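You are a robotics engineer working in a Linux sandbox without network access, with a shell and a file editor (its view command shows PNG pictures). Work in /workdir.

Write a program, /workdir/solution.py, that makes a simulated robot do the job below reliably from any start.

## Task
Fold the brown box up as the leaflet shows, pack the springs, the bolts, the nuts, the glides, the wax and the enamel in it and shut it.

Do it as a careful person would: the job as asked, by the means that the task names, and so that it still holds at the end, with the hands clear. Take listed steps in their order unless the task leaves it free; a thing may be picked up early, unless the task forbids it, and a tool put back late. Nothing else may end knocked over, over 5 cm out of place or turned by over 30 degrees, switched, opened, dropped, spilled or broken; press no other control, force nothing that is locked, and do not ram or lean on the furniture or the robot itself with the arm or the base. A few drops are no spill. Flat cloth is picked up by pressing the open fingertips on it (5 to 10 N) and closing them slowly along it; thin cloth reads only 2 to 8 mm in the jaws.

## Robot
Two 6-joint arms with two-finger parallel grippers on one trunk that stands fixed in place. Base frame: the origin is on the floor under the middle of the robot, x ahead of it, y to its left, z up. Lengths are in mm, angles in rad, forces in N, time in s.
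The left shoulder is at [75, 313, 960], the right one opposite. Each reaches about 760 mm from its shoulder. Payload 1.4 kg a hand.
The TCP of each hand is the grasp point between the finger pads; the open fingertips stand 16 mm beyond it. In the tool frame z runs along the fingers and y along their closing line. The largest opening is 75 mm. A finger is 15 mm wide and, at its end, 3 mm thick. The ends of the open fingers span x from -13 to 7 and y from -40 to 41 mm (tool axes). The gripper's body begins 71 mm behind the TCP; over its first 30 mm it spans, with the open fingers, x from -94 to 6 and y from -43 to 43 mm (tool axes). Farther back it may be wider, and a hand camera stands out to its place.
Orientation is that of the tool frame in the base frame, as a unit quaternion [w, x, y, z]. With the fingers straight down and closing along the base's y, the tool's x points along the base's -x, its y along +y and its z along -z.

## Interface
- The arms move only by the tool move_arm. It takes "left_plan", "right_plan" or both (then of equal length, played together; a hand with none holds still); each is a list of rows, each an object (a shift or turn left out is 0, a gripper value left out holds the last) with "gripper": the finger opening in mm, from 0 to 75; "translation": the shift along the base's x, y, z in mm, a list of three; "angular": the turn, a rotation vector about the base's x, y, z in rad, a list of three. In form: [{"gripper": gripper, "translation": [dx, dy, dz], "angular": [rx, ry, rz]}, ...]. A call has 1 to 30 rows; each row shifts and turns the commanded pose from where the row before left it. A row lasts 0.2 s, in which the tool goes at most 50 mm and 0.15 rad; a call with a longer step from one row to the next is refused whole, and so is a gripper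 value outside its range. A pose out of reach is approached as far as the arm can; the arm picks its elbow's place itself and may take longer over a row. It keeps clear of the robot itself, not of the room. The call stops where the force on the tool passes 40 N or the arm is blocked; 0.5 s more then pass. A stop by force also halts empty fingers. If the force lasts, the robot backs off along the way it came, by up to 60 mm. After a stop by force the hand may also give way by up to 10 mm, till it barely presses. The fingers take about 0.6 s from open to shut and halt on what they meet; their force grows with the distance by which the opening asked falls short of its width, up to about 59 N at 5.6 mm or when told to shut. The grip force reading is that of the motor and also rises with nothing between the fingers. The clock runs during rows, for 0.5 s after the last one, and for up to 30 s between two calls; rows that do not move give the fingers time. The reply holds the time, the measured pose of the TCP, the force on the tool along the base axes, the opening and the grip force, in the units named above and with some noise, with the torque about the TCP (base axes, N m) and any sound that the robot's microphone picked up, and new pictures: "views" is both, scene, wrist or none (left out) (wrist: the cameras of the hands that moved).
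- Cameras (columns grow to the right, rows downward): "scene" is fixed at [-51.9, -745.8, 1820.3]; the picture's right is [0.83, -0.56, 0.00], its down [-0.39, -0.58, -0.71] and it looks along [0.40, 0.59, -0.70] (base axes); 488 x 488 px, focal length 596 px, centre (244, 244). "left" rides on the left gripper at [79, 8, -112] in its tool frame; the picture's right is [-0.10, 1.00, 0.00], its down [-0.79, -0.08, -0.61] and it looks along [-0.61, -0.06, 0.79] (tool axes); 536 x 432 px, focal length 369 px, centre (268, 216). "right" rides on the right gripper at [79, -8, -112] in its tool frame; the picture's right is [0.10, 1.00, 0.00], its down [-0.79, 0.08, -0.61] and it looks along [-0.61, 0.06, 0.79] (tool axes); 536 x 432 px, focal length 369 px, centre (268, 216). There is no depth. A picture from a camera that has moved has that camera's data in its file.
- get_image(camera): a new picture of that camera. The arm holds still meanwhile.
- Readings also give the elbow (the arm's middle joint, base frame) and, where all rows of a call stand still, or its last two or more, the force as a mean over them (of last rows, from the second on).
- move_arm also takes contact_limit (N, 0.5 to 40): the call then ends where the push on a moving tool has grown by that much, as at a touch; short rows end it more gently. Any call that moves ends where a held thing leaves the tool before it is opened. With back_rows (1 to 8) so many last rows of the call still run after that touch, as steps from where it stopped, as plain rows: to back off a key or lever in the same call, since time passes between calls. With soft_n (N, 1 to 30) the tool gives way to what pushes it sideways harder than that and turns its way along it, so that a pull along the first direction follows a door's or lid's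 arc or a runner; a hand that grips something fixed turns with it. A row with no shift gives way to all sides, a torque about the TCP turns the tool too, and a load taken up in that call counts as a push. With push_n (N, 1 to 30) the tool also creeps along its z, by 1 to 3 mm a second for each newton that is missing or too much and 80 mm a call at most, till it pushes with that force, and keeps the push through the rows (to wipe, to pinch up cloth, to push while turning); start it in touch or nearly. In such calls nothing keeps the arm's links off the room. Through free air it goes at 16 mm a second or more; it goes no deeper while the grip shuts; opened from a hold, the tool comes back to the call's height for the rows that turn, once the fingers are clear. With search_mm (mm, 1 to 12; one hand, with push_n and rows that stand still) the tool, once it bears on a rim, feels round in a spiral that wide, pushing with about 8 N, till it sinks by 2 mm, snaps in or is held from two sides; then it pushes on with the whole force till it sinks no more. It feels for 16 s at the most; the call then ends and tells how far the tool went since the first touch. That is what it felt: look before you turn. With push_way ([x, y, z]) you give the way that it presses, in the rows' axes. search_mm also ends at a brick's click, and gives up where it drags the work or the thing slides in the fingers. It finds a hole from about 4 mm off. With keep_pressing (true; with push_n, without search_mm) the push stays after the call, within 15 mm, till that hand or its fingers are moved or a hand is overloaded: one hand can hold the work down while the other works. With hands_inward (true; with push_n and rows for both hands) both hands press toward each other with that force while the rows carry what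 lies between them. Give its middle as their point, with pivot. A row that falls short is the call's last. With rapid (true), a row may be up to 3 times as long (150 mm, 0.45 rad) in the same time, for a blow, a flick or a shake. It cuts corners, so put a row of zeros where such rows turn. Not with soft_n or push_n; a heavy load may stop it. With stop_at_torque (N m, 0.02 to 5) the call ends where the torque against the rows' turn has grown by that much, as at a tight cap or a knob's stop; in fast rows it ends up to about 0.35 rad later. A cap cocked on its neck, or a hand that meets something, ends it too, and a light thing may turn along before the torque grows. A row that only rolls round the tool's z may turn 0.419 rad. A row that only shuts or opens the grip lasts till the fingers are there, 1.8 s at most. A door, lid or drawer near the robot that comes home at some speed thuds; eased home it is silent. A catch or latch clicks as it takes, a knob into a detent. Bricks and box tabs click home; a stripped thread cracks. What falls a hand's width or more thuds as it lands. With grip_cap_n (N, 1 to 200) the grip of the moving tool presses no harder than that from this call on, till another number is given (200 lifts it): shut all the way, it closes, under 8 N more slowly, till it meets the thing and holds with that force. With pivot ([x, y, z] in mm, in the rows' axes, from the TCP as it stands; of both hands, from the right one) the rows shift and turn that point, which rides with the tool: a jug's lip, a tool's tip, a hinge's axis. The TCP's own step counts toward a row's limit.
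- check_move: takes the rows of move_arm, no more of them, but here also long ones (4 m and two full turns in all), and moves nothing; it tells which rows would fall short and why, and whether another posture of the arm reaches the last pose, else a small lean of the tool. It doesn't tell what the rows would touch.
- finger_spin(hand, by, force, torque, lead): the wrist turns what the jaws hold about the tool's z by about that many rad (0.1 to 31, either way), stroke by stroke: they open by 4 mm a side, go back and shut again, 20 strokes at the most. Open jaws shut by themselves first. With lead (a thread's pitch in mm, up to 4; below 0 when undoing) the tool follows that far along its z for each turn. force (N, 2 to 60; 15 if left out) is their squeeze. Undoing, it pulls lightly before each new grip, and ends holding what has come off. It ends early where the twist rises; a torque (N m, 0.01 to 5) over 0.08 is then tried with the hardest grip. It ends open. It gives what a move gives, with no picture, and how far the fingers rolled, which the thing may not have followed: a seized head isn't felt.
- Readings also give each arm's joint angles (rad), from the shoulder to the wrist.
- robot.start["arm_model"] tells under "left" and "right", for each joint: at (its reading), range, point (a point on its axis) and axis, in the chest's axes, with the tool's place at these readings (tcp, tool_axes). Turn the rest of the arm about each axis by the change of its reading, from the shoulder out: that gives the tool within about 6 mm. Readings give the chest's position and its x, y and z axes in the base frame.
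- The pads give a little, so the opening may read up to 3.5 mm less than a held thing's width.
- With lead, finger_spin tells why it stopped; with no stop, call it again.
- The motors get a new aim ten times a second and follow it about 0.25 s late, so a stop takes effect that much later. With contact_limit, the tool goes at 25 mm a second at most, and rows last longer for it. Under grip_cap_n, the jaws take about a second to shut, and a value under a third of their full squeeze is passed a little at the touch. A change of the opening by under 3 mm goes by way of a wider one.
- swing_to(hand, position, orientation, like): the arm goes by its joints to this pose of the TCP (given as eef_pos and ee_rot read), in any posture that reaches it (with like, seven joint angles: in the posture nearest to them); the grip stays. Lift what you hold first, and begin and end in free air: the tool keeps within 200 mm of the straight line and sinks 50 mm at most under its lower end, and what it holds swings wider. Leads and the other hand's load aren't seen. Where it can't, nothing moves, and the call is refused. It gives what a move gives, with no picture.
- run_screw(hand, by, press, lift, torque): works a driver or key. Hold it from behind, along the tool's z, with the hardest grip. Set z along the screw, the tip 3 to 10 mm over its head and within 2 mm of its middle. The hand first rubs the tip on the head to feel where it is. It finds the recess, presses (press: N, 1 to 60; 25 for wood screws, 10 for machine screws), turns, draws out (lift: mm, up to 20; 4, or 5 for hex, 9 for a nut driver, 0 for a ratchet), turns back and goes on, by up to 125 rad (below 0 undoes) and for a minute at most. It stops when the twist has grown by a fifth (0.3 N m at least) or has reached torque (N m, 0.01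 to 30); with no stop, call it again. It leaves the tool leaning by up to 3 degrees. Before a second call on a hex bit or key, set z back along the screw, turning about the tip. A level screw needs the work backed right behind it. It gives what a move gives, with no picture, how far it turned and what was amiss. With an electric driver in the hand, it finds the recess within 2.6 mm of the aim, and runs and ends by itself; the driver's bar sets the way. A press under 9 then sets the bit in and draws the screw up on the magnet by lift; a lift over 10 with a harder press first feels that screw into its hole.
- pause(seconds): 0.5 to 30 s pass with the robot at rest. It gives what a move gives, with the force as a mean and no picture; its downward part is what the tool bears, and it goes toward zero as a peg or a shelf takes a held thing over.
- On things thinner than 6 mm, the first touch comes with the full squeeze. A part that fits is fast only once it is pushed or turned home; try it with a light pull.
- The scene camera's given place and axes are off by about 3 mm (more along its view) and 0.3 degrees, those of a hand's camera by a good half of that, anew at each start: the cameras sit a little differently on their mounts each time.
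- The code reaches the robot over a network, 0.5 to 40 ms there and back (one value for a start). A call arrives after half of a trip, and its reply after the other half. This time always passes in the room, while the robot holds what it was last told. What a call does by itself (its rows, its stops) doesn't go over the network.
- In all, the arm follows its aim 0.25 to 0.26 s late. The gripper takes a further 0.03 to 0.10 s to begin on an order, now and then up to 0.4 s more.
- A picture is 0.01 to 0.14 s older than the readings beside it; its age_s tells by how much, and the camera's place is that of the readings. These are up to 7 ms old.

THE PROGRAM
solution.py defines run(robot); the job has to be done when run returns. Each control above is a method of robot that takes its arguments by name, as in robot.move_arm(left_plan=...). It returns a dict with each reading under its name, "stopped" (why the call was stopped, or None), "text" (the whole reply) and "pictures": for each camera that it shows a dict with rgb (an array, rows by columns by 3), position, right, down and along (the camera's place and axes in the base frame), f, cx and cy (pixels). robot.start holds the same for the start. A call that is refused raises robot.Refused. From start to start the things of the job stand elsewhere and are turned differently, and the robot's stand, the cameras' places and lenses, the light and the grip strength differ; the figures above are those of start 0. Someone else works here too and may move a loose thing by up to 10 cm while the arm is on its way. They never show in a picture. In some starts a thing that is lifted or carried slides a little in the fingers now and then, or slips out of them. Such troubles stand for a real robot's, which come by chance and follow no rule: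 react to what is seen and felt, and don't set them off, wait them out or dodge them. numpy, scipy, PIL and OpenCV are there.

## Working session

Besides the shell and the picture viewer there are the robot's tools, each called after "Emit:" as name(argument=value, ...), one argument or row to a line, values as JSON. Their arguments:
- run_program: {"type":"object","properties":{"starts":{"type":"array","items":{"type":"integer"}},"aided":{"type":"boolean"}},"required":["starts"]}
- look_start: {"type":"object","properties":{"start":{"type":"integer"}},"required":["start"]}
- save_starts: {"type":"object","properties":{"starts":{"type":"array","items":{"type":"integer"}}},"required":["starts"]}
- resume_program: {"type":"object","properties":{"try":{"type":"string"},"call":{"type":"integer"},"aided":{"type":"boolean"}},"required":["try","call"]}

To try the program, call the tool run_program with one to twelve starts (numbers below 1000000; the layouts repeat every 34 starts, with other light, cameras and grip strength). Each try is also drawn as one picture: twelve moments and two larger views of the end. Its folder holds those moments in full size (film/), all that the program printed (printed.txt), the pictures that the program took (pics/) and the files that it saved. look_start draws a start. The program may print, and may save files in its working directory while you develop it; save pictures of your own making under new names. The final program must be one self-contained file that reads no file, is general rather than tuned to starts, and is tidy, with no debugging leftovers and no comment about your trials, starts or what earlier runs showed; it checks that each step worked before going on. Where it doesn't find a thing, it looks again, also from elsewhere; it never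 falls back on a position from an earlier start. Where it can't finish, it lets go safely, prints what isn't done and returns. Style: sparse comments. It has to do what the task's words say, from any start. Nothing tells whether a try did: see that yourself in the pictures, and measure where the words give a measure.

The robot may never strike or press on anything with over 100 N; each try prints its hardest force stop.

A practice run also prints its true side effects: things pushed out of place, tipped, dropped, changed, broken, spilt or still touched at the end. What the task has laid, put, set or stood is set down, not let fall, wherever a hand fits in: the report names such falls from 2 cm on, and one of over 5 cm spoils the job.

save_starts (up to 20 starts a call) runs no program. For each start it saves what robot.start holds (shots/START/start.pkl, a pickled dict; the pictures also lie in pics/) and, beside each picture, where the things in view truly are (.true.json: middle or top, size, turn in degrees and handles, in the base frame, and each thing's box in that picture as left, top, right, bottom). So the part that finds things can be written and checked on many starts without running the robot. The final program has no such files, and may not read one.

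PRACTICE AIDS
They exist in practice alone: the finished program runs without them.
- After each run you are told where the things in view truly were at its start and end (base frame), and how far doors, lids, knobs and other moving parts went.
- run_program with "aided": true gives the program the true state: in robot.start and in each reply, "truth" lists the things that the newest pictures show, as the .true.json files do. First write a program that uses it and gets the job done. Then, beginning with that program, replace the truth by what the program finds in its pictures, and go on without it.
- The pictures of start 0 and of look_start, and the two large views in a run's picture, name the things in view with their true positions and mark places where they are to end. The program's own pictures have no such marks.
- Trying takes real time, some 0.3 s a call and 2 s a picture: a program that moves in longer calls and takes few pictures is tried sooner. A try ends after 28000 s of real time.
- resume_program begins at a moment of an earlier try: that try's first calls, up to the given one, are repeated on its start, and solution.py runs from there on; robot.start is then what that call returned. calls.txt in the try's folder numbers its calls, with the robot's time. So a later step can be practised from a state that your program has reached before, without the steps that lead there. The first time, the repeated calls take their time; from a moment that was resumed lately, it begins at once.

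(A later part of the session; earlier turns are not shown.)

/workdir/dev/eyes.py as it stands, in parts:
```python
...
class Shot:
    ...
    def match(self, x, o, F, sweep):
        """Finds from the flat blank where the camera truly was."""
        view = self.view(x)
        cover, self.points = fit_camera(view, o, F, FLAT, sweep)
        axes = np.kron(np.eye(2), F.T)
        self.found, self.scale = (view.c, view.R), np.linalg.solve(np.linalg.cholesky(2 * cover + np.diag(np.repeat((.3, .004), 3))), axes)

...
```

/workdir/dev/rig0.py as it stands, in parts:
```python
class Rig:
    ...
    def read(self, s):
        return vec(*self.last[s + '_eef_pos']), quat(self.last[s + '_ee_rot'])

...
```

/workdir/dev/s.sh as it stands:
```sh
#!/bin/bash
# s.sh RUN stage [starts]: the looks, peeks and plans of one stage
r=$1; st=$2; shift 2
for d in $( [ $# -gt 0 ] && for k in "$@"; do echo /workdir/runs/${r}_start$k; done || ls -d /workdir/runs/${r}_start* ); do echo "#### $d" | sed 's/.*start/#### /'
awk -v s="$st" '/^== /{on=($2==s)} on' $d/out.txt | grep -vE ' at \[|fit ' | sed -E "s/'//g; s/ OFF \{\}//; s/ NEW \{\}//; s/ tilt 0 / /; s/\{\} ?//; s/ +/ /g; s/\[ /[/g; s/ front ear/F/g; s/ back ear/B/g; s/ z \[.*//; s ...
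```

```bash
cd /workdir/runs; ls -d 05[2-8]* | tr '\n' ' '; echo; for k in 0 2 3 4 7 8 9 11 12 14 17 18; do echo -n "$k: "; grep '^==' 058_start$k/out.txt | awk '{printf "%s %s/%s/%s ", $2,$3,$6,$7}'; echo; done
```

```text
052_start0 052_start12 052_start13 052_start14 052_start16 052_start17 052_start18 052_start2 052_start3 052_start5 052_start7 052_start9 053_start0 053_start12 053_start13 053_start14 053_start16 053_start17 053_start18 053_start2 053_start3 053_start5 053_start7 053_start9 054_start18 054_start9 055_start1 055_start11 055_start14 055_start17 055_start18 055_start19 055_start2 055_start3 055_start6 055_start7 055_start8 055_start9 056_start0 056_start10 056_start12 056_start13 056_start15 056_start16 056_start17 056_start3 056_start4 056_start5 056_start7 056_start9 057_start12 058_start0 058_start11 058_start12 058_start14 058_start17 058_start18 058_start2 058_start3 058_start4 058_start7 058_start8 058_start9 
0: sides 23/32/08:16:18 ears 178/69/08:26:35 front 279/101/08:34:03 fill 368/109/08:38:03 springs 381// bolts 412// nuts 441// glides 468// wax 493// enamel 520// springs 547// bolts 547// nuts 547// glides 547// wax 547// enamel 547// wings 547/153/08:45:39 lid 708/203/08:57:03 end 785/226/09:04:17 
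2: sides 35/33/08:17:32 ears 148/59/08:24:49 front 235/93/08:32:15 fill 329/102/08:36:21 springs 345// bolts 373// nuts 400// glides 426// wax 452// enamel 481// springs 510// bolts 510// nuts 510// glides 510// wax 510// enamel 510// wings 510/148/08:43:37 lid 675/202/08:54:45 end 819/269/09:03:46 
3: sides 23/30/08:16:32 ears 171/82/08:26:15 front 245/112/08:32:36 fill 377/133/08:38:35 springs 391// bolts 420// nuts 447// glides 478// wax 509// enamel 539// springs 571// bolts 571// nuts 571// glides 571// wax 571// enamel 571// wings 571/188/08:46:45 lid 725/227/08:56:55 end 783/239/09:01:44 
4: sides 47/35/08:18:02 ears 148/79/08:25:34 front 207/106/08:31:03 fill 313/123/08:36:14 springs 313// bolts 342// nuts 368// glides 412// wax 440// enamel 463// springs 489// bolts 489// nuts 489// glides 489// wax 489// enamel 489// wings 489/163/08:43:11 lid 650/198/08:53:42 end 702/210/08:57:55 
7: sides 23/33/08:17:12 ears 136/84/08:25:08 front 194/108/08:30:12 end 330/138/08:37:07 
8: sides 42/36/08:17:45 ears 207/96/08:27:47 front 280/122/08:33:20 fill 375/132/08:37:29 springs 375// bolts 404// nuts 430// glides 454// wax 482// enamel 511// springs 539// bolts 539// nuts 539// glides 539// wax 539// enamel 539// wings 539/164/08:44:04 lid 722/201/08:56:09 end 777/213/09:00:43 
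9: sides 23/28/08:16:28 ears 290/113/08:32:41 front 446/168/08:43:26 fill 645/202/08:54:21 springs 662// bolts 690// nuts 718// glides 745// wax 784// enamel 811// springs 834// bolts 834// nuts 834// glides 834// wax 834// enamel 834// wings 834/261/09:03:12 lid 998/299/09:17:22 end 1057/313/09:23:04 
11: sides 23/31/08:16:43 ears 125/69/08:23:55 front 228/121/08:33:20 fill 317/133/08:37:29 springs 317// bolts 345// nuts 376// glides 403// wax 428// enamel 452// springs 478// bolts 478// nuts 478// glides 478// wax 478// enamel 478// wings 478/162/08:43:26 lid 677/210/08:55:35 end 737/221/08:59:59 
12: sides 23/32/08:17:40 ears 199/90/08:29:14 front 391/156/08:41:14 end 513/174/08:47:28 
14: sides 23/33/08:17:39 ears 132/66/08:25:07 front 232/102/08:33:00 fill 308/109/08:36:24 springs 324// bolts 369// nuts 396// glides 425// wax 450// enamel 477// springs 504// bolts 504// nuts 504// glides 504// wax 504// enamel 504// wings 504/150/08:43:54 lid 664/205/08:54:50 end 720/218/08:59:12 
17: sides 23/31/08:16:27 ears 133/61/08:23:32 front 225/102/08:32:15 fill 315/112/08:36:38 springs 315// bolts 351// nuts 440// glides 469// wax 501// enamel 530// springs 561// bolts 561// nuts 561// glides 561// wax 561// enamel 561// wings 561/156/08:46:07 lid 724/210/08:57:17 end 866/263/09:09:03 
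18: sides 23/33/08:17:40 ears 153/69/08:26:21 front 296/108/08:35:20 fill 385/116/08:39:24 springs 401// bolts 460// nuts 485// glides 513// wax 544// enamel 574// springs 604// bolts 604// nuts 604// glides 604// wax 604// enamel 604// wings 604/175/08:48:24 lid 755/216/08:58:24 end 840/237/09:08:19 
```

```bash
cd /workdir/runs; for r in 056 058; do for d in ${r}_start*; do echo "## $d"; awk '/^== /{on=($2=="ears")} on' $d/out.txt | grep -E "plan near (front|back) ear|STOP" | sed -E 's/ +/ /g; s/\[ /[/g; s/ hold.*//; s/ plan near / /; s/ ear//' | cut -c1-110; done; done 2>&1 | head -150
```

```text
## 056_start0
 back right room 15.0 z [0. 28.5 -49.4] x [-0.9 -0.4 -0.3] contact [43.2 44. 15.7]
 STOP stopped in row 10 (right hand): the force on the tool passed its limit []
 front left room 14.9 z [0. -14.8 -55.1] x [-0.5 -0.8 0.2] contact [37.6 36. 17.1]
## 056_start10
 back right room 15.0 z [-10.4 10.4 -55.1] x [-0.5 0.8 0.2] contact [42. 37.4 19.3]
 front left room 15.0 z [-10.4 -10.4 -55.1] x [-0.5 -0.8 0.2] contact [43.1 38.8 20.3]
## 056_start12
 back right room 15.0 z [0. 14.8 -55.1] x [-0.5 0.8 0.2] contact [37.6 36.3 17.4]
 front left room 15.0 z [10.4 -10.4 -55.1] x [-0.5 -0.9 0.1] contact [39.5 39.6 19.1]
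## 056_start13
 back right room 15.0 z [0. 14.8 -55.1] x [-0.5 0.8 0.2] contact [37.7 35.5 16.7]
 front left room 15.0 z [0. -14.8 -55.1] x [-0.5 -0.8 0.2] contact [43.3 40.3 20.5]
## 056_start15
 back right room 15.0 z [0. 14.8 -55.1] x [-0.5 0.8 0.2] contact [37.5 37. 17.9]
 front left room 15.0 z [10.4 -10.4 -55.1] x [-0.5 -0.9 0.1] contact [39.7 38.5 18.2]
## 056_start16
 back right room 15.0 z [-10.4 10.4 -55.1] x [-0.5 0.8 0.2] contact [42.2 36.5 18.6]
 front left room 15.0 z [0. -14.8 -55.1] x [-0.5 -0.8 0.2] contact [37.7 35.2 16.6]
## 056_start17
 back right room 8.7 z [-20.2 20.2 -49.4] x [-0.1 -0.9 -0.4] contact [52.2 47.9 33. ]
 front left room 12.4 z [-20.2 -20.2 -49.4] x [-0.1 0.9 -0.4] contact [52.2 53.5 22.9]
## 056_start3
 back right room 15.0 z [0. 14.8 -55.1] x [-0.5 0.8 0.2] contact [37.5 36.7 17.7]
 front left room 15.0 z [0. -14.8 -55.1] x [-0.5 -0.8 0.2] contact [37.5 36.8 17.7]
## 056_start4
 back right room 15.0 z [0. 14.8 -55.1] x [-0.5 0.8 0.2] contact [37.6 36.3 17.4]
 front left room 15.0 z [0. -14.8 -55.1] x [-0.5 -0.8 0.2] contact [37.4 37.6 18.4]
## 056_start5
 back right room 15.0 z [0. 14.8 -55.1] x [-0.9 0.5 0.1] contact [39. 36.6 18.3]
 front left room 15.0 z [10.4 -10.4 -55.1] x [-0.5 -0.9 0.1] contact [39.5 39.6 19.1]
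## 056_start7
 back right room 8.3 z [-14.8 0. -55.1] x [-0.5 0.9 0.1] contact [43.8 47.4 17.7]
 front left room 13.8 z [-20.2 -20.2 -49.4] x [-0.1 0.9 -0.4] contact [51.4 51.2 34.1]
## 056_start9
 back right room 15.0 z [0. 14.8 -55.1] x [-0.5 0.8 0.2] contact [37.6 35.8 17. ]
 front left room 15.0 z [10.4 -10.4 -55.1] x [-0.5 -0.9 0.1] contact [39.7 38.3 18.1]
## 058_start0
 back right room 14.6 z [0. 14.8 -55.1] x [-0.9 0.5 0.1] contact [43.8 31.7 14.6]
 STOP stopped in row 9 (right hand): the force on the tool passed its limit []
 front left room 14.9 z [0. -14.8 -55.1] x [-1. 0. -0.] contact [47.5 28.9 12.3]
 STOP stopped in row 8 (left hand): the force on the tool passed its limit a []
 back right room 11.7 z [0. 14.8 -55.1] x [-0.5 0.8 0.2] contact [36.7 29.4 12.2]
 front left room 14.2 z [0. -14.8 -55.1] x [-0.9 -0.5 0.1] contact [42.2 31.1 14.2]
## 058_start11
 back right room 11.8 z [-10.4 10.4 -55.1] x [-0.8 0.5 0.2] contact [42.4 29.7 13.1]
 STOP stopped in row 15 (right hand): the force on the tool passed its limit []
 front left room 10.5 z [-10.4 -10.4 -55.1] x [-0.5 -0.8 0.2] contact [41.5 27.7 11.9]
 back right room 11.6 z [-10.4 10.4 -55.1] x [-0.5 0.8 0.2] contact [41.4 29. 13. ]
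 back right room 11.6 z [0. 14.8 -55.1] x [-0.5 0.8 0.2] contact [36.7 30.1 12.8]
## 058_start12
 back right room 10.0 z [0. 14.8 -55.1] x [-0.5 0.8 0.2] contact [36.8 27.1 10.5]
 front left room 12.1 z [0. -14.8 -55.1] x [-0.9 -0.5 0.1] contact [42.8 28.3 12.1]
 STOP stopped in row 9 (left hand): the force on the tool passed its limit a []
 back right room 14.5 z [0. 14.8 -55.1] x [-0.9 0.5 0.1] contact [43.9 31.5 14.5]
 STOP stopped in row 11 (right hand): the force on the tool passed its limit []
 front left room 11.6 z [0. -14.8 -55.1] x [-0.5 -0.8 0.2] contact [36.7 29.2 12.1]
 back right room 12.6 z [0. 28.5 -49.4] x [-1. 0. 0.] contact [49.5 29.2 12.9]
 STOP stopped in row 7 (right hand): the force on the tool passed its limit []
 front left room 10.6 z [0. -28.5 -49.4] x [-1. 0. -0.] contact [48.2 26.1 10.9]
 STOP stopped in row 3 (right hand): the force on the tool passed its limit []
 back right room 11.5 z [0. 14.8 -55.1] x [-0.9 0.5 0.1] contact [43. 27. 11.5]
 STOP stopped in row 8 (right hand): the force on the tool passed its limit []
 front left room 11.0 z [0. -14.8 -55.1] x [-0.9 -0.5 0.1] contact [43.1 26.1 10.9]
 STOP stopped in row 8 (left hand): the force on the tool passed its limit a []
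## 058_start14
 back right room 11.3 z [0. 14.8 -55.1] x [-0.5 0.8 0.2] contact [36.8 28.8 11.8]
 front left room 14.9 z [0. -14.8 -55.1] x [-1. 0. -0.] contact [47.5 28.9 12.4]
 STOP stopped in row 9 (left hand): the force on the tool passed its limit a []
 back right room 12.0 z [0. 14.8 -55.1] x [-0.9 0.5 0.1] contact [42.8 28. 12. ]
 front left room 14.7 z [0. -14.8 -55.1] x [-0.9 -0.5 0.1] contact [43.8 31.8 14.7]
## 058_start17
 back right room 10.0 z [-20.2 20.2 -49.4] x [-0.1 -0.9 -0.4] contact [52. 51.1 32.9]
 front left room 13.9 z [-20.2 -20.2 -49.4] x [-0.1 0.9 -0.4] contact [52.5 50.4 32.2]
 back right room 8.1 z [-10.4 10.4 -55.1] x [-0.8 0.5 0.2] contact [42.1 33.7 16.3]
 front left room 7.8 z [-14.8 -0. -55.1] x [-0. -1. 0.] contact [48.8 40.1 15.1]
## 058_start18
 back right room 14.9 z [0. 14.8 -55.1] x [-0.9 0.5 0.1] contact [43.7 32.1 14.9]
 STOP stopped in row 10 (right hand): the force on the tool passed its limit []
 front left room 14.1 z [0. -14.8 -55.1] x [-0.9 -0.5 0.1] contact [42.2 31. 14.1]
 back right room 11.1 z [0. 28.5 -49.4] x [-1. 0. 0.] contact [43.3 27.1 11.4]
## 058_start2
 back right room 13.5 z [0. 14.8 -55.1] x [-0.5 0.8 0.2] contact [36.6 31.9 14.1]
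 front left room 14.4 z [0. -14.8 -55.1] x [-0.9 -0.5 0.1] contact [43.7 32.1 14.9]
## 058_start3
 back right room 11.6 z [0. 14.8 -55.1] x [-0.5 0.8 0.2] contact [36.7 29.3 12.1]
 front left room 14.8 z [0. -14.8 -55.1] x [-0.9 -0.5 0.1] contact [43.7 31.9 14.8]
## 058_start4
 back right room 15.0 z [0. 14.8 -55.1] x [-0.5 0.8 0.2] contact [41.6 38. 19. ]
 front left room 15.0 z [0. -14.8 -55.1] x [-0.5 -0.8 0.2] contact [41.5 38.6 19.6]
## 058_start7
 back right room 7.5 z [-14.8 0. -55.1] x [-0.5 0.9 0.1] contact [48. 51. 18.1]
 front left room 14.1 z [-20.2 -20.2 -49.4] x [-0.1 0.9 -0.4] contact [51.6 51.6 33.5]
## 058_start8
 back right room 11.8 z [0. 14.8 -55.1] x [-0.5 0.8 0.2] contact [36.7 29.6 12.4]
 front left room 12.8 z [0. -14.8 -55.1] x [-0.5 -0.8 0.2] contact [36.7 30.9 13.3]
## 058_start9
 back right room 11.6 z [0. 14.8 -55.1] x [-0.9 0.5 0.1] contact [42.9 27.6 11.6]
 STOP stopped in row 10 (right hand): the force on the tool passed its limit []
 front left room 11.0 z [0. -14.8 -55.1] x [-0.9 -0.5 0.1] contact [43. 26.8 11. ]
 STOP stopped in row 9 (left hand): the force on the tool passed its limit a []
 back right room 10.4 z [0. 28.5 -49.4] x [-1. 0. 0.] contact [43.3 27.3 11.5]
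 STOP stopped in row 9 (right hand): the force on the tool passed its limit []
 front left room 10.5 z [-10.4 -10.4 -55.1] x [-0.5 -0.8 0.2] contact [41.5 27.5 11.9]
 back right room 10.7 z [-10.4 10.4 -55.1] x [-0.5 0.8 0.2] contact [41.5 27.5 12. ]
 back right room 12.2 z [0. 14.8 -55.1] x [-0.9 0.5 0.1] contact [42.8 28. 12.2]
```

```bash
cd /workdir/dev; W=200 ./s.sh 056 ears 3 9 17 7 | grep -v "^ plan" | cut -c1-170 | sed -E 's/ err \[[^]]*\] -?[0-9.]+//' | head -60
```

```text
#### 3
== ears 188 542 cpu 109 05:43:35
195 look 129 0.83 
201 look 164 0.83 {farF: 88/85.0 s6}
211 look 167 0.90 NEW {far: 78.0}
218 look 217 0.88 {nearB: 86/87.4 s6} NEW {near: 80.0}
228 look 149 0.87 
234 look 191 0.83 {nearF: 88/89.5 s5}
242 look 139 0.86 
251 look 148 0.75 {farB: 87/87.5 s9} OFF {near: 84/79.6}
255 look 195 0.86 OFF {near: 84/79.6}
262 peek far {far: 92.0}
264 look 198 0.88 {far: 82/81.5 s13} OFF {near: 84/79.6}
267 look 176 0.88 
274 peek near {near: 92.0, nearF: 91.7}
276 look 169 0.85 {near: 84/84.3 s10}
279 look 193 0.85 
286 peek far {far: 92.0}
288 look 193 0.86 {far: 82/81.5 s13}
291 look 167 0.87 
296 peek near {near: 92.0, nearF: 94.5}
298 look 164 0.87 {near: 84/84.3 s9}
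#### 9
== ears 262 679 cpu 116 05:47:40
269 look 164 0.93 
275 look 194 0.86 {farF: 86/86.1 s8} NEW {far: 76.0}
285 look 170 0.82 OFF {farF: 90/86.1}
294 look 196 0.82 {nearB: 88/87.3 s5} OFF {farF: 95/86.1} NEW {near: 78.5}
304 look 177 0.79 OFF {farF: 94/86.1}
313 look 212 0.80 {nearF: 89/88.8 s7} OFF {farF: 92/86.1}
323 look 146 0.81 OFF {farF: 92/86.0}
332 look 171 0.85 {farB: 84/83.3 s7} OFF {farF: 92/86.0}
336 look 198 0.81 
343 peek far {far: 92.0, farF: 77.9}
345 look 204 0.83 {far: 80/80.6 s12} NEW {farF: 81.4}
347 look 157 0.86 
354 peek near {near: 90.0}
356 look 167 0.85 {near: 84/83.1 s13}
358 look 218 0.86 
365 peek far {far: 92.0, farF: 77.3}
367 look 210 0.84 {far: 80/80.6 s16}
369 look 161 0.85 
376 peek near {near: 90.2}
378 look 163 0.84 {near: 84/83.1 s13}
#### 17
== ears 203 604 cpu 104 05:45:32
210 look 134 0.67 OFF {farF: 0/-14.2}
217 look 165 0.85 {farF: 89/89.1 s6} NEW {far: 82.7}
225 look 164 0.65 
234 look 160 0.71 {nearB: 96/85.5 s2} OFF {near: 84/76.6} NEW {near: 76.6}
238 look 195 0.89 {nearB: 84/85.5 s5}
246 look 160 0.74 
252 look 125 0.60 {nearF: 87/85.4 s7}
260 look 163 0.86 OFF {nearF: 90/85.4}
268 look 138 0.64 {farB: 90/89.3 s6} OFF {near: 83/76.4, nearF: 89/85.4, farF: 84/88.9}
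272 look 158 0.82 OFF {nearF: 89/85.3, farF: 85/88.9}
278 peek far {far: 91.9, farB: 93.1}
280 look 164 0.84 {far: 89/88.4 s9} OFF {nearF: 89/85.3}
282 look 133 0.79 
288 peek near {near: 91.9, nearF: 87.8}
```

```bash
cd /workdir/dev; W=220 ./s.sh 058 ears 11 17 14 | cut -c1-200 | sed -E 's/ err \[[^]]*\] -?[0-9.]+//' | head -90
```

```text
#### 11
== ears 125 393 cpu 69 08:23:55
 plan farF left room 13.1
131 look 141 0.70 OFF {nearF: -27/-36.3, nearB: 2/-36.3, farF: 5/-36.3, farB: -1/-36.5} NEW {farB: -36.5}
137 look 166 0.82 {farF: 88/88.9 s6} OFF {nearF: -28/-36.3, nearB: 2/-36.3, farB: -1/-36.5} NEW {far: 87.8}
 plan nearB right room 11.8
145 look 161 0.94 OFF {nearF: -31/-36.3, nearB: 2/-36.2, farB: -1/-36.4}
 STOP stopped in row 15 (right hand): the force on the tool passed its limit []
nearB: a hand was stopped
158 look 212 0.93 {nearB: 4/3.9 s5} OFF {nearF: -31/-36.2, farB: -1/-36.4}
 plan nearF left room 10.5
164 look 164 0.87 OFF {farB: -1/-36.4}
170 look 185 0.74 {nearF: 97/94.0 s5} OFF {farB: -1/-36.4}
 plan farB right room 14.2
179 look 134 0.78 OFF {farB: -1/-36.4}
185 look 149 0.92 {farB: 91/89.2 s5}
 plan nearB right room 11.6
192 look 171 0.91 
198 look 186 0.75 {nearB: 10/10.9 s7} OFF {nearF: 92/55.0, farF: 84/88.5} NEW {nearF: 55.0}
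 plan nearB right room 11.6
205 look 151 0.81 OFF {nearF: 92/55.0, farF: 80/88.5}
211 look 172 0.74 {nearB: 91/90.9 s6} OFF {nearF: 92/54.9, farF: 76/88.4} NEW {near: 88.0}
 plan farF left room 15.0
219 look 161 0.78 OFF {nearF: 92/54.9, farF: 75/88.4}
226 look 182 0.85 {farF: 94/94.2 s7} OFF {nearF: 91/54.9}
#### 17
== ears 133 392 cpu 61 08:23:32
 plan farF left room 12.9
138 look 133 0.76 OFF {nearF: -3/-13.4, nearB: -3/-13.4, farF: 0/-29.6, farB: -2/-29.5}
144 look 155 0.81 {farF: 87/87.2 s7} OFF {nearF: -3/-13.4, nearB: -3/-13.4, farB: -2/-29.5} NEW {far: 86.6}
 plan nearB right room 10.0
153 look 211 0.83 OFF {nearF: -3/-13.4, nearB: -3/-13.3, farB: -2/-29.5}
161 look 169 0.82 {nearB: 5/1.9 s3} OFF {nearF: -3/-13.3, farB: -2/-29.5}
 plan nearF left room 13.9
169 look 119 0.74 OFF {nearF: -3/-13.3, farB: -2/-29.4}
175 look 134 0.80 {nearF: 2/2.0 s5} OFF {farB: -2/-29.4}
 plan farB right room 14.4
184 look 135 0.74 OFF {farB: -2/-29.4}
192 look 118 0.79 {farB: 86/84.5 s4} OFF {far: 85/89.8} NEW {far: 89.8}
 plan nearB right room 8.1
200 look 116 0.82 OFF {farB: 92/84.5} NEW {far: 83.9}
207 look 138 0.75 {nearB: 86/87.0 s4} OFF {near: 87/83.1, farB: 93/84.4} NEW {near: 83.1}
 plan nearF left room 7.8
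217 look 177 0.87 OFF {farB: 93/84.4}
223 look 136 0.61 {nearF: 91/91.4 s6} OFF {farB: 93/84.4}
#### 14
== ears 132 408 cpu 66 08:25:07
 plan farF left room 10.9
137 look 151 0.82 OFF {nearF: -2/-31.2, nearB: 0/-56.8, farB: -1/-38.2}
146 look 155 0.75 {farF: 89/89.6 s5} OFF {far: 93/89.2, nearF: -2/-31.2, nearB: 0/-56.8, farB: -1/-38.1} NEW {far: 89.2}
 plan nearB right room 11.3
157 look 168 0.88 OFF {nearF: -2/-31.1, nearB: 0/-31.1, farB: -1/-38.1} NEW {nearB: -31.1}
164 look 174 0.81 {nearB: 16/13.9 s2} OFF {nearF: -2/-31.1, farB: -1/-38.1}
168 look 210 0.90 {nearB: 15/13.9 s5} OFF {nearF: -2/-31.1, farB: -1/-38.1}
 plan nearF left room 14.9
175 look 177 0.72 OFF {nearF: -2/-31.0, farB: -1/-38.1}
 STOP stopped in row 9 (left hand): the force on the tool passed its limit a []
nearF: a hand was stopped
191 look 246 0.85 {nearF: -2/3.2 s5} OFF {farB: -1/-38.0}
 plan farB right room 0.9
197 look 99 0.78 OFF {nearF: -2/3.2, farB: -1/-38.0}
203 look 164 0.92 {farB: 91/89.7 s3} OFF {nearF: -2/3.2}
 plan nearB right room 12.0
210 look 202 0.90 OFF {nearF: -2/3.2}
216 look 162 0.88 {nearB: 87/86.6 s3} OFF {nearF: -2/3.1} NEW {near: 88.2}
 plan nearF left room 14.7
224 look 196 0.89 OFF {nearF: -2/3.1}
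230 look 202 0.77 {nearF: 89/89.7 s4}
```

```bash
cd /workdir/dev; cat stops.py t40.py; grep -n -B4 -A8 "STOP stopped in row 10" ../runs/056_start0/out.txt | cut -c1-220 | head -30; python3 stops.py 056_start0 2>&1 | head -20
```

```text
import sys,pickle,numpy as np
sys.path.insert(0,'/workdir/dev')
exec(open('/workdir/solution.py').read())
np.set_printoptions(precision=0,suppress=True,linewidth=200)
for run in sys.argv[1:]:
    f=open(f'/workdir/runs/{run}/log.pkl','rb');print(run)
    while True:
        try: n,name,kw,o=pickle.load(f)
        except EOFError: break
        sh=[k for k in o if 'out of reach' in k]
        if o.get('stopped') or sh:
            s='left' if 'left' in str(o.get('stopped'))+str(sh) else 'right'
            print(n,name,(o.get('stopped') or '')[11:75],[str(o[k])[:60] for k in sh],vec(*o[s+'_eef_pos']),quat(o[s+'_ee_rot'])[:,2]*57,np.degrees(o[s+'_joint angles']),vec(*o[s+'_contact_force']))
import pickle, sys, numpy as np
np.set_printoptions(precision=1, suppress=True, linewidth=200)
run, s, a, b = sys.argv[1], sys.argv[2], int(sys.argv[3]), int(sys.argv[4])
f = open(f'/workdir/runs/{run}/log.pkl', 'rb')
while True:
    try: n, name, kw, o = pickle.load(f)
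    except EOFError: break
    if a <= n <= b and name != 'mark':
        plan = kw.get(s + '_plan', [])
        d = sum((np.array(r.get('translation', (0, 0, 0))) for r in plan), np.zeros(3))
        print(n, name, len(plan), d, np.array(o[s + '_eef_pos']), np.array(o[s + '_contact_force']), o[s + '_grip_width'], o.get('stopped'))
    if n > b: break
100-159 look 156 0.82 moved [-46.   7.] err [ 1.2 -0.9] -0.1 tilt 0 {'far front ear': '88/87.9 s7'} OFF {} NEW {'far': 76.9}
101-  plan near back ear right room 15.0 z [  0.   28.5 -49.4] x [-0.9 -0.4 -0.3] contact [43.2 44.  15.7] hold [40. 40.  3.] [  9.5 -11.3 -55.1] [-0.9  0.2 -0.2]
102-167 look 196 0.78 moved [-46.   7.] err [ 1.4 -1.4] -0.2 tilt 0 {} OFF {} NEW {}
103-169 pre r at [-134.7 -108.4   48.1] err [ 0.1  1.9 -0.4] [-0.1 -0.2 -0.2] push [-0.2 -1.7  3.1]
104:  STOP stopped in row 10 (right hand): the force on the tool passed its limit []
105-near back ear: a hand was stopped
106-181 look 144 0.92 moved [-34.  25.] err [0.3 1.1] 0.2 tilt 0 {'near back ear': '12/11.4 s3'} OFF {} NEW {}
107-  plan near front ear left room 14.9 z [  0.  -14.8 -55.1] x [-0.5 -0.8  0.2] contact [37.6 36.  17.1] hold [  0. -40.   3.] [ 17.   20.6 -50.3] [-0.9 -0.  -0.3]
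108-188 look 161 0.79 moved [-34.  25.] err [ 1.3 -0.9] 0.1 tilt 0 {} OFF {} NEW {}
109-189 pre l at [-146.   116.4   43.7] err [-1.9 -0.5 -1. ] [-0.1  0.4  0.3] push [0.  0.9 2.3]
110-191 over l at [-79.8  53.4  16.9] err [-7.7 -2.6 -0.8] [-0.2  1.2 -0.2] push [0.  1.3 3.3]
111-194 look 219 0.85 moved [-34.  25.] err [-0.9 -0.1] 0.4 tilt 0 {'near front ear': '88/89.7 s4'} OFF {} NEW {'near': 80.1}
112-  plan far back ear left room 4.7 z [ 28.5   0.  -49.4] x [0. 1. 0.] contact [47.8 40.8 22.6] hold [-40.   0.   3.] [ 23.4  34.5 -38.9] [ 0.3 -0.8 -0.5]
056_start0
171 move_arm row 10 (right hand): the force on the tool passed its limit at 4 [] [346.  37. 801.] [ -6.  20. -53.] [41. 47.  0. 81. 42. 70. 15.] [-1.  0.  3.]
```

```bash
cd /workdir/runs; ls 058_start12; grep -n -i "stop" 058_start12/calls.txt | head -12 | cut -c1-300; sed -n 228,236p 058_start12/calls.txt | cut -c1-250; awk '/^== /{on=($2=="ears")} on' 058_start17/out.txt | grep -E " pre | over |plan" | cut -c1-170 | sed -E 's/ +/ /g' | head -20
```

```text
calls.txt
film.png
out.txt
printed.txt
solution.py
228 695.6 s move_arm
229 702.1 s move_arm
230 706.8 s move_arm
231 708.7 s move_arm
232 709.9 s move_arm
233 711.0 s move_arm
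234 713.7 s move_arm
235 717.0 s move_arm
236 717.7 s move_arm
 plan far front ear left room 12.9 z [ 10.4 -10.4 -55.1] x [-0. -1. 0.2] contact [49.1 29.4 13.7] hold [ 0. -40. 3.] [ 15.8 21.6 -50.3] [-0.8 0.6 -0. ]
139 pre l at [146.5 123.9 44.6] err [-2.8 0.1 1. ] [-0.2 0.2 0.4] push [ 0.3 -0.4 -1.9]
141 over l at [70. 50.8 17.7] err [ 1.6 -2.5 3.4] [-0.6 -1. 0.1] push [ 0.7 -1. -1.6]
 plan near back ear right room 10.0 z [-20.2 20.2 -49.4] x [-0.1 -0.9 -0.4] contact [52. 51.1 32.9] hold [ 0. 40. 3.] [ 0.1 -26.8 -50.3] [-0.9 0.3 -0.2]
156 pre r at [-138.8 -113.4 48.9] err [0.6 0.7 0.2] [ 0.1 -0.2 -0.1] push [-0.2 0. -0.2]
158 over r at [-87.7 -63.2 36.8] err [-20.8 -15.1 4.8] [-3.8 5.5 -0.7] push [ 2.2 4.1 -3.1]
 plan near front ear left room 13.9 z [-20.2 -20.2 -49.4] x [-0.1 0.9 -0.4] contact [52.5 50.4 32.2] hold [ 0. -40. 3.] [ 16. 21.4 -50.3] [-0.8 0.6 0. ]
170 pre l at [-141.5 115.2 48.3] err [-2.1 1. -0.6] [ 0.2 0.3 -0.3] push [ 0.9 -0.2 2.9]
172 over l at [-114.9 92.8 57.1] err [-48.1 44.6 25.1] [13.1 11.3 -2.1] push [ -2. -14.1 -17.9]
 plan far back ear right room 14.4 z [ 20.2 20.2 -49.4] x [ 0.1 -0.9 -0.4] contact [52.5 50.9 33.3] hold [-40. 40. 3.] [ 7.7 -12.6 -55.1] [-0.4 -0.9 0.1]
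187 pre r at [ 139.3 -112.9 49.4] err [-0.2 1.2 0.7] [ 0.2 -0.1 0.1] push [ 0.2 -0.1 -0.6]
189 over r at [ 68.4 -50.7 30.1] err [ 1.5 -2.6 -1.9] [-0.2 -1. -0. ] push [-1.3 -0.3 2.3]
 plan near back ear right room 8.1 z [-10.4 10.4 -55.1] x [-0.8 0.5 0.2] contact [42.1 33.7 16.3] hold [0. 0. 3.] [ -1.9 -14.6 -55.1] [-1. -0.3 0.1]
202 pre r at [-136.4 -114.6 48.2] err [-0.2 -1.4 -1.7] [-0. -0. 0.2] push [ 0.2 -0.6 1.8]
204 over r at [-71.6 -48.1 18.1] err [-0. 3.9 1.8] [0.9 0.4 0.5] push [-0.7 0.8 -1. ]
 plan near front ear left room 7.8 z [-14.8 -0. -55.1] x [-0. -1. 0.] contact [48.8 40.1 15.1] hold [40. -0. 3.] [ 2. 35. -44.9] [-0.6 -0.6 -0.5]
218 pre l at [-150.1 121.7 41.2] err [0.7 0.7 1.8] [ 0.1 -0.2 0.2] push [-1.5 -1. -7.5]
220 over l at [-82.2 54.6 20.9] err [-7.1 -0.8 3.1] [-0. 1.1 -0.1] push [-0.7 -1. -1.9]
```

```bash
cd /workdir/dev; cat > t44.py <<'E'
import re,glob,sys
rows=[]
for d in sorted(glob.glob('/workdir/runs/05[5689]_start*')+glob.glob('/workdir/runs/06*_start*')):
    if len(sys.argv)>1 and not any(a in d for a in sys.argv[1:]): continue
    T={};mx={};cur=None
    try: L=open(d+'/out.txt').read().splitlines()
    except: continue
    for l in L:
        if l.startswith('== fill') or l.startswith('== springs'): break
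        m=re.match(r'  plan (\w+) (\w+) ear (\w+) room (\S+) z \[(.*?)\] x \[(.*?)\]',l)
        if m:
            cur=dict(d=d[14:].replace('_start','/'),side=m[1],name=f'{m[1]} {m[2]} ear',hand=m[3],z=[float(v) for v in m[5].split()],x=[float(v) for v in m[6].split()],s0=T.get(m[1]),e0=T.get(f'{m[1]} {m[2]} ear',0),stop='',looks=0,mx=mx.get(m[1]))
        if cur and 'STOP' in l: cur['stop']='STOP'
        if ' look ' in l or ' peek ' in l:
            for k,v in re.findall(r"'([a-z ]+)': '?(?:-?\d+/)?(-?\d+\.\d)",l):
                if ' peek ' in l: mx[k]=max(mx.get(k,0),float(v))
                else: T[k]=float(v)
            if cur and ' look ' in l:
                cur['looks']+=1
                if cur['looks']==1: cur['e0']=T.get(cur['name'],0)
                if cur['looks']==2:
                    cur['e1']=T.get(cur['name']);cur['s1']=T.get(cur['side']);rows.append(cur);cur=None
for side in ('near','far'):
    print(side)
    R=[r for r in rows if r['side']==side and r['s0']]
    for r in sorted(R,key=lambda r:r['s0']):
        m=1 if side=='far' else -1;n=1 if 'front' in r['name'] else -1
        if r['s0']>=85.5 and side=='near' or (r['e1'] or 0)<75 or r['s0']>91:
            print(f"{r['d']:7}{r['name'].split()[1][0]} s{r['s0']:.0f}>{r['s1']:.0f} e{r['e0']:.0f}>{r['e1']:.0f} zin {-m*r['z'][0]:.0f},{-n*r['z'][1]:.0f} xin {-m*r['x'][0]:.1f},{-n*r['x'][1]:.1f} {r['stop']}")
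    print(len(R))
E
python3 t44.py
```

```text
near
056/0  b s84>84 e0>11 zin 0,28 xin -0.9,-0.4 STOP
056/16 b s86>82 e-9>86 zin -10,10 xin -0.5,0.8 
058/0  f s86>86 e3>90 zin 0,15 xin -0.9,0.5 
055/2  f s86>86 e-32>91 zin 0,15 xin -1.0,-0.0 
058/3  f s86>86 e-28>87 zin 0,15 xin -0.9,0.5 
055/19 b s87>84 e-12>83 zin 0,15 xin -0.5,0.8 
055/6  f s87>87 e-29>91 zin 0,15 xin -1.0,-0.0 
055/8  f s87>87 e-32>89 zin 0,15 xin -0.9,0.5 
055/1  b s87>83 e-13>86 zin 0,15 xin -0.9,0.5 
055/9  f s87>87 e-29>91 zin 0,15 xin -1.0,-0.0 
058/2  f s88>88 e-30>88 zin 0,15 xin -0.9,0.5 
058/17 b s88>88 e-13>2 zin -20,20 xin -0.1,-0.9 
058/17 f s88>88 e-13>2 zin -20,20 xin -0.1,-0.9 
058/17 b s88>83 e2>87 zin -10,10 xin -0.8,0.5 
055/18 f s88>88 e-35>91 zin 0,15 xin -1.0,-0.0 
058/14 f s88>88 e3>90 zin 0,15 xin -0.9,0.5 
058/8  f s88>88 e-34>85 zin 0,15 xin -0.5,0.8 
055/17 f s89>89 e-40>90 zin -15,0 xin -0.5,0.9 
058/18 b s91>91 e-26>3 zin 0,15 xin -0.9,0.5 STOP
058/18 f s91>94 e-26>94 zin 0,15 xin -0.9,0.5 
055/14 b s91>91 e-28>3 zin 0,15 xin -1.0,0.0 STOP
055/14 b s91>91 e3>3 zin 0,15 xin -1.0,0.0 STOP
055/14 b s91>91 e3>16 zin 0,15 xin -0.9,0.5 STOP
058/3  b s91>86 e-28>86 zin 0,15 xin -0.5,0.8 
055/2  b s91>86 e-32>88 zin 0,15 xin -0.5,0.8 
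055/6  b s92>92 e-29>3 zin 0,15 xin -1.0,0.0 
055/6  b s92>87 e3>85 zin 0,15 xin -0.9,0.5 
058/0  b s92>92 e-30>5 zin 0,15 xin -0.9,0.5 STOP
058/0  f s92>92 e-30>3 zin 0,15 xin -1.0,-0.0 STOP
058/0  b s92>86 e5>89 zin 0,15 xin -0.5,0.8 
058/2  b s92>88 e-30>85 zin 0,15 xin -0.5,0.8 
055/18 b s92>88 e-35>85 zin 0,15 xin -0.9,0.5 
055/9  b s92>87 e-31>88 zin 0,15 xin -0.9,0.5 
055/8  b s92>87 e-32>88 zin 0,15 xin -0.5,0.8 
058/14 b s92>92 e-31>14 zin 0,15 xin -0.5,0.8 
058/14 f s92>92 e-31>3 zin 0,15 xin -1.0,-0.0 STOP
058/14 b s92>88 e14>87 zin 0,15 xin -0.9,0.5 
058/8  b s93>88 e-34>87 zin 0,15 xin -0.5,0.8 
055/11 b s93>83 e-38>-46 zin 0,15 xin -0.5,0.8 STOP
058/11 b s94>94 e-36>4 zin -10,10 xin -0.8,0.5 STOP
058/11 f s94>94 e-36>94 zin -10,10 xin -0.5,0.8 
058/11 b s94>94 e4>11 zin -10,10 xin -0.5,0.8 
058/11 b s94>88 e11>91 zin 0,15 xin -0.5,0.8 
055/17 b s94>83 e-39>-26 zin -10,10 xin -0.5,0.8 STOP
058/9  b s94>94 e-39>4 zin 0,15 xin -0.9,0.5 STOP
058/9  f s94>94 e-39>4 zin 0,15 xin -0.9,0.5 STOP
058/9  b s94>94 e4>4 zin 0,28 xin -1.0,0.0 STOP
058/9  f s94>94 e4>94 zin -10,10 xin -0.5,0.8 
058/9  b s94>94 e4>15 zin -10,10 xin -0.5,0.8 
058/9  b s94>90 e15>94 zin 0,15 xin -0.9,0.5 
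058/12 b s96>96 e-43>5 zin 0,15 xin -0.5,0.8 
058/12 f s96>96 e-43>5 zin 0,15 xin -0.9,0.5 STOP
058/12 b s96>96 e5>5 zin 0,15 xin -0.9,0.5 STOP
058/12 f s96>96 e5>5 zin 0,15 xin -0.5,0.8 
058/12 b s96>96 e5>5 zin 0,28 xin -1.0,0.0 STOP
058/12 f s96>96 e5>5 zin 0,28 xin -1.0,-0.0 STOP
058/12 b s96>96 e-3>5 zin 0,15 xin -0.9,0.5 STOP
058/12 f s96>96 e5>5 zin 0,15 xin -0.9,0.5 STOP
91
far
056/0  b s77>77 e-2>-2 zin -28,0 xin -0.0,1.0 
055/18 b s82>93 e-33>-3 zin -28,0 xin 0.0,-1.0 
058/18 b s83>83 e-12>-12 zin -28,0 xin 0.4,-0.9 
058/18 b s83>83 e-12>-12 zin -28,0 xin 0.4,-0.9 
058/18 b s83>83 e-12>-12 zin -28,0 xin 0.4,-0.9 
058/18 b s83>83 e-12>-12 zin -28,0 xin 0.4,-0.9 
055/9  b s88>88 e-39>-40 zin -20,20 xin 0.5,0.8 
055/9  b s88>88 e-40>-40 zin -20,20 xin 0.5,0.8 
055/9  b s88>88 e-40>-40 zin -20,20 xin 0.5,0.8 
055/1  b s90>90 e-41>-41 zin -20,20 xin 0.5,0.8 
055/19 b s90>90 e-39>-39 zin -20,20 xin 0.5,0.8 
058/17 f s92>87 e-30>87 zin -10,10 xin 0.0,1.0 
058/9  f s92>86 e-29>91 zin -10,10 xin 0.0,1.0 
055/18 f s93>82 e-34>-32 zin -10,10 xin 0.0,1.0 
055/18 b s93>93 e-3>-3 zin -28,0 xin 0.4,-0.9 
058/11 f s93>88 e-36>89 zin -10,10 xin 0.0,1.0 
055/9  f s94>136 e-40>0 zin -28,0 xin 0.0,1.0 
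055/19 f s94>90 e-39>86 zin -10,10 xin 0.0,1.0 
055/14 f s94>94 e-39>-39 zin -10,10 xin 0.0,1.0 
055/14 f s94>90 e-39>89 zin -10,10 xin 0.0,1.0 
058/14 f s94>89 e-38>90 zin -10,10 xin 0.0,1.0 
058/0  f s94>94 e-39>86 zin -10,10 xin 0.0,1.0 
055/2  f s95>95 e-41>-41 zin -10,10 xin 0.0,1.0 
055/2  b s95>95 e-41>-41 zin -20,20 xin 0.5,0.8 
055/2  b s95>95 e-41>-41 zin -20,20 xin 0.5,0.8 
055/2  b s95>92 e-41>-41 zin -20,20 xin 0.5,0.8 
058/3  f s95>139 e-40>-5 zin -20,20 xin -0.5,-0.8 
058/3  b s95>90 e-40>89 zin -20,20 xin 0.5,0.8 
055/1  f s95>90 e-39>90 zin -10,10 xin 0.0,1.0 
055/6  f s95>95 e-42>-42 zin -10,10 xin 0.0,1.0 
055/6  b s95>95 e-42>-42 zin -20,20 xin 0.5,0.8 
055/6  b s95>95 e-42>-42 zin -20,20 xin 0.5,0.8 
055/6  b s95>85 e-42>-42 zin -20,20 xin -0.5,-0.8 
055/11 f s96>96 e-43>-43 zin -10,10 xin 0.0,1.0 
055/11 b s96>96 e-43>-43 zin -20,20 xin 0.5,0.8 
058/2  f s96>96 e-43>5 zin -10,10 xin 0.0,1.0 
058/2  b s96>90 e-42>88 zin -20,20 xin 0.5,0.8 
055/9  f s136>88 e0>92 zin -10,10 xin 0.0,1.0 
83
```

```bash
cd /workdir/dev; cat > t45.py <<'E'
import re,glob,sys
for d in sorted(glob.glob('/workdir/runs/05[5689]_start*')+glob.glob('/workdir/runs/06*_start*')):
    if len(sys.argv)>1 and not any(a in d for a in sys.argv[1:]): continue
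    try: L=open(d+'/out.txt').read().splitlines()
    except: continue
    H={'near':[],'far':[]};last={};out=''
    for l in L:
        if l.startswith('== fill') or l.startswith('== springs'): break
        if l.startswith('== ears'): [h.append('|') for h in H.values()]
        if l.startswith('  plan seat'): H[l.split()[2]].append('S')
        if l.startswith('  plan roll'): [h.append('R') for h in H.values()]
        if l.startswith('!!'): out+=l[:30]
        if ' look ' in l or ' peek ' in l:
            for k,v in re.findall(r"'(near|far)': '?(?:-?\d+/)?(-?\d+\.\d)",l):
                v=round(float(v))
                if ' peek ' in l:
                    if f'peek {k} ' in l: H[k].append(f'^{v}');last[k]=None
                elif last.get(k)!=v and 'R' not in H[k]: H[k].append(str(v));last[k]=v
    print(d[14:].replace('_start','/'),'N',' '.join(x for x in H['near'] if not x.isdigit() or int(x)>30),'  F',' '.join(x for x in H['far'] if not x.isdigit() or int(x)>30),out)
E
python3 t45.py 056 058
```

```text
056/0 N ^142 84 | 80 72 R R R R R R   F ^135 81 | 77 R R R R R R !! ears the arms would meet!! front the front wall does n
056/10 N ^140 84 | 80 S ^92 84 S ^92 84 R   F ^137 82 | 78 S ^92 82 S ^92 82 R 
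056/12 N ^135 80 | 77 S ^90 81 S ^90 81 R R R R R R   F ^134 80 | 76 S ^92 80 S ^92 80 R R R R R R !! front the front wall does n
056/13 N ^139 83 ^136 83 | 79 S ^92 84 S ^92 84 R R R R R R   F ^136 81 | 77 S ^92 81 S ^92 81 R R R R R R !! front the front wall does n
056/15 N ^137 81 | 78 S ^92 82 S ^92 82 R R R R R R   F ^138 82 | 77 S ^92 83 S ^92 83 R R R R R R !! front the front wall does n
056/16 N ^144 86 | 82 80 S ^92 86 R R R R R R   F ^122 72 ^128 76 ^128 76 ^116 76 | 73 S ^92 76 S ^92 76 R R R R R R !! front the front wall does n
056/17 N ^16 ^21 ^139 83 | 77 76 S ^92 83 S ^92 83 R R R   F ^146 88 | 83 S ^92 88 R R R 
056/3 N ^141 84 | 80 S ^92 84 S ^92 84 R R R R R R   F ^136 81 | 78 S ^92 82 S ^92 82 R R R R R R !! front the front wall does n
056/4 N ^142 84 | 80 S ^92 85 R R R R R R   F ^138 82 | 78 S ^92 82 S ^92 82 R R R R R R !! front the front wall does n
056/5 N ^136 81 | 78 S ^91 82 S ^91 82 R R   F ^136 81 | 76 S ^91 81 S ^92 81 R R 
056/7 N ^140 84 | 80 S ^92 84 S ^92 84 R R R R R R   F ^137 81 | 76 S ^92 82 S ^92 82 R R R R R R !! front the front wall does n
056/9 N ^139 83 | 78 S ^90 83 S ^90 83 R R R R R R   F ^135 80 ^131 80 | 76 S ^92 81 S ^92 81 R R R R R R !! front the front wall does n
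058/0 N ^153 92 | 86 S ^92 92 R   F ^147 88 ^158 94 | 89 R 
058/11 N ^157 94 | 88 S ^92 92 88 R   F ^155 93 | 88 S ^92 92 R 
058/12 N ^148 88 ^160 96 | 95 85 S ^88 90 S ^91 91 90   F ^147 88 | 81 S ^92 88 !! ears the near back ear does!! front the front wall does n
058/14 N ^154 92 | 88 R   F ^158 94 | 89 R 
058/17 N ^147 88 | 83 S ^90 88 R   F ^153 92 | 87 90 84 S ^92 92 R 
058/18 N ^152 91 | 94 74 73 87 66 74 R   F ^132 69 ^146 87 | 83 S ^92 87 R !! ears the far back ear does 
058/2 N ^154 92 | 88 S ^92 92 R   F ^160 96 | 90 R 
058/3 N ^153 91 | 86 S ^92 92 R R   F ^158 95 | 139 95 90 R R 
058/4 N ^137 82 | 78 R R   F ^138 82 | 78 75 R R !! low sides forced
058/7 N ^138 82 | 78 R R R   F ^146 87 | 83 R R R !! low sides forced!! front the front wall does n
058/8 N ^156 93 | 88 R   F ^149 89 ^150 90 ^150 90 | 84 S ^92 90 R 
058/9 N ^141 84 ^140 84 ^146 87 ^158 94 | 90 77 R S ^90 R R   F ^154 92 | 86 S ^92 92 R R R 
```

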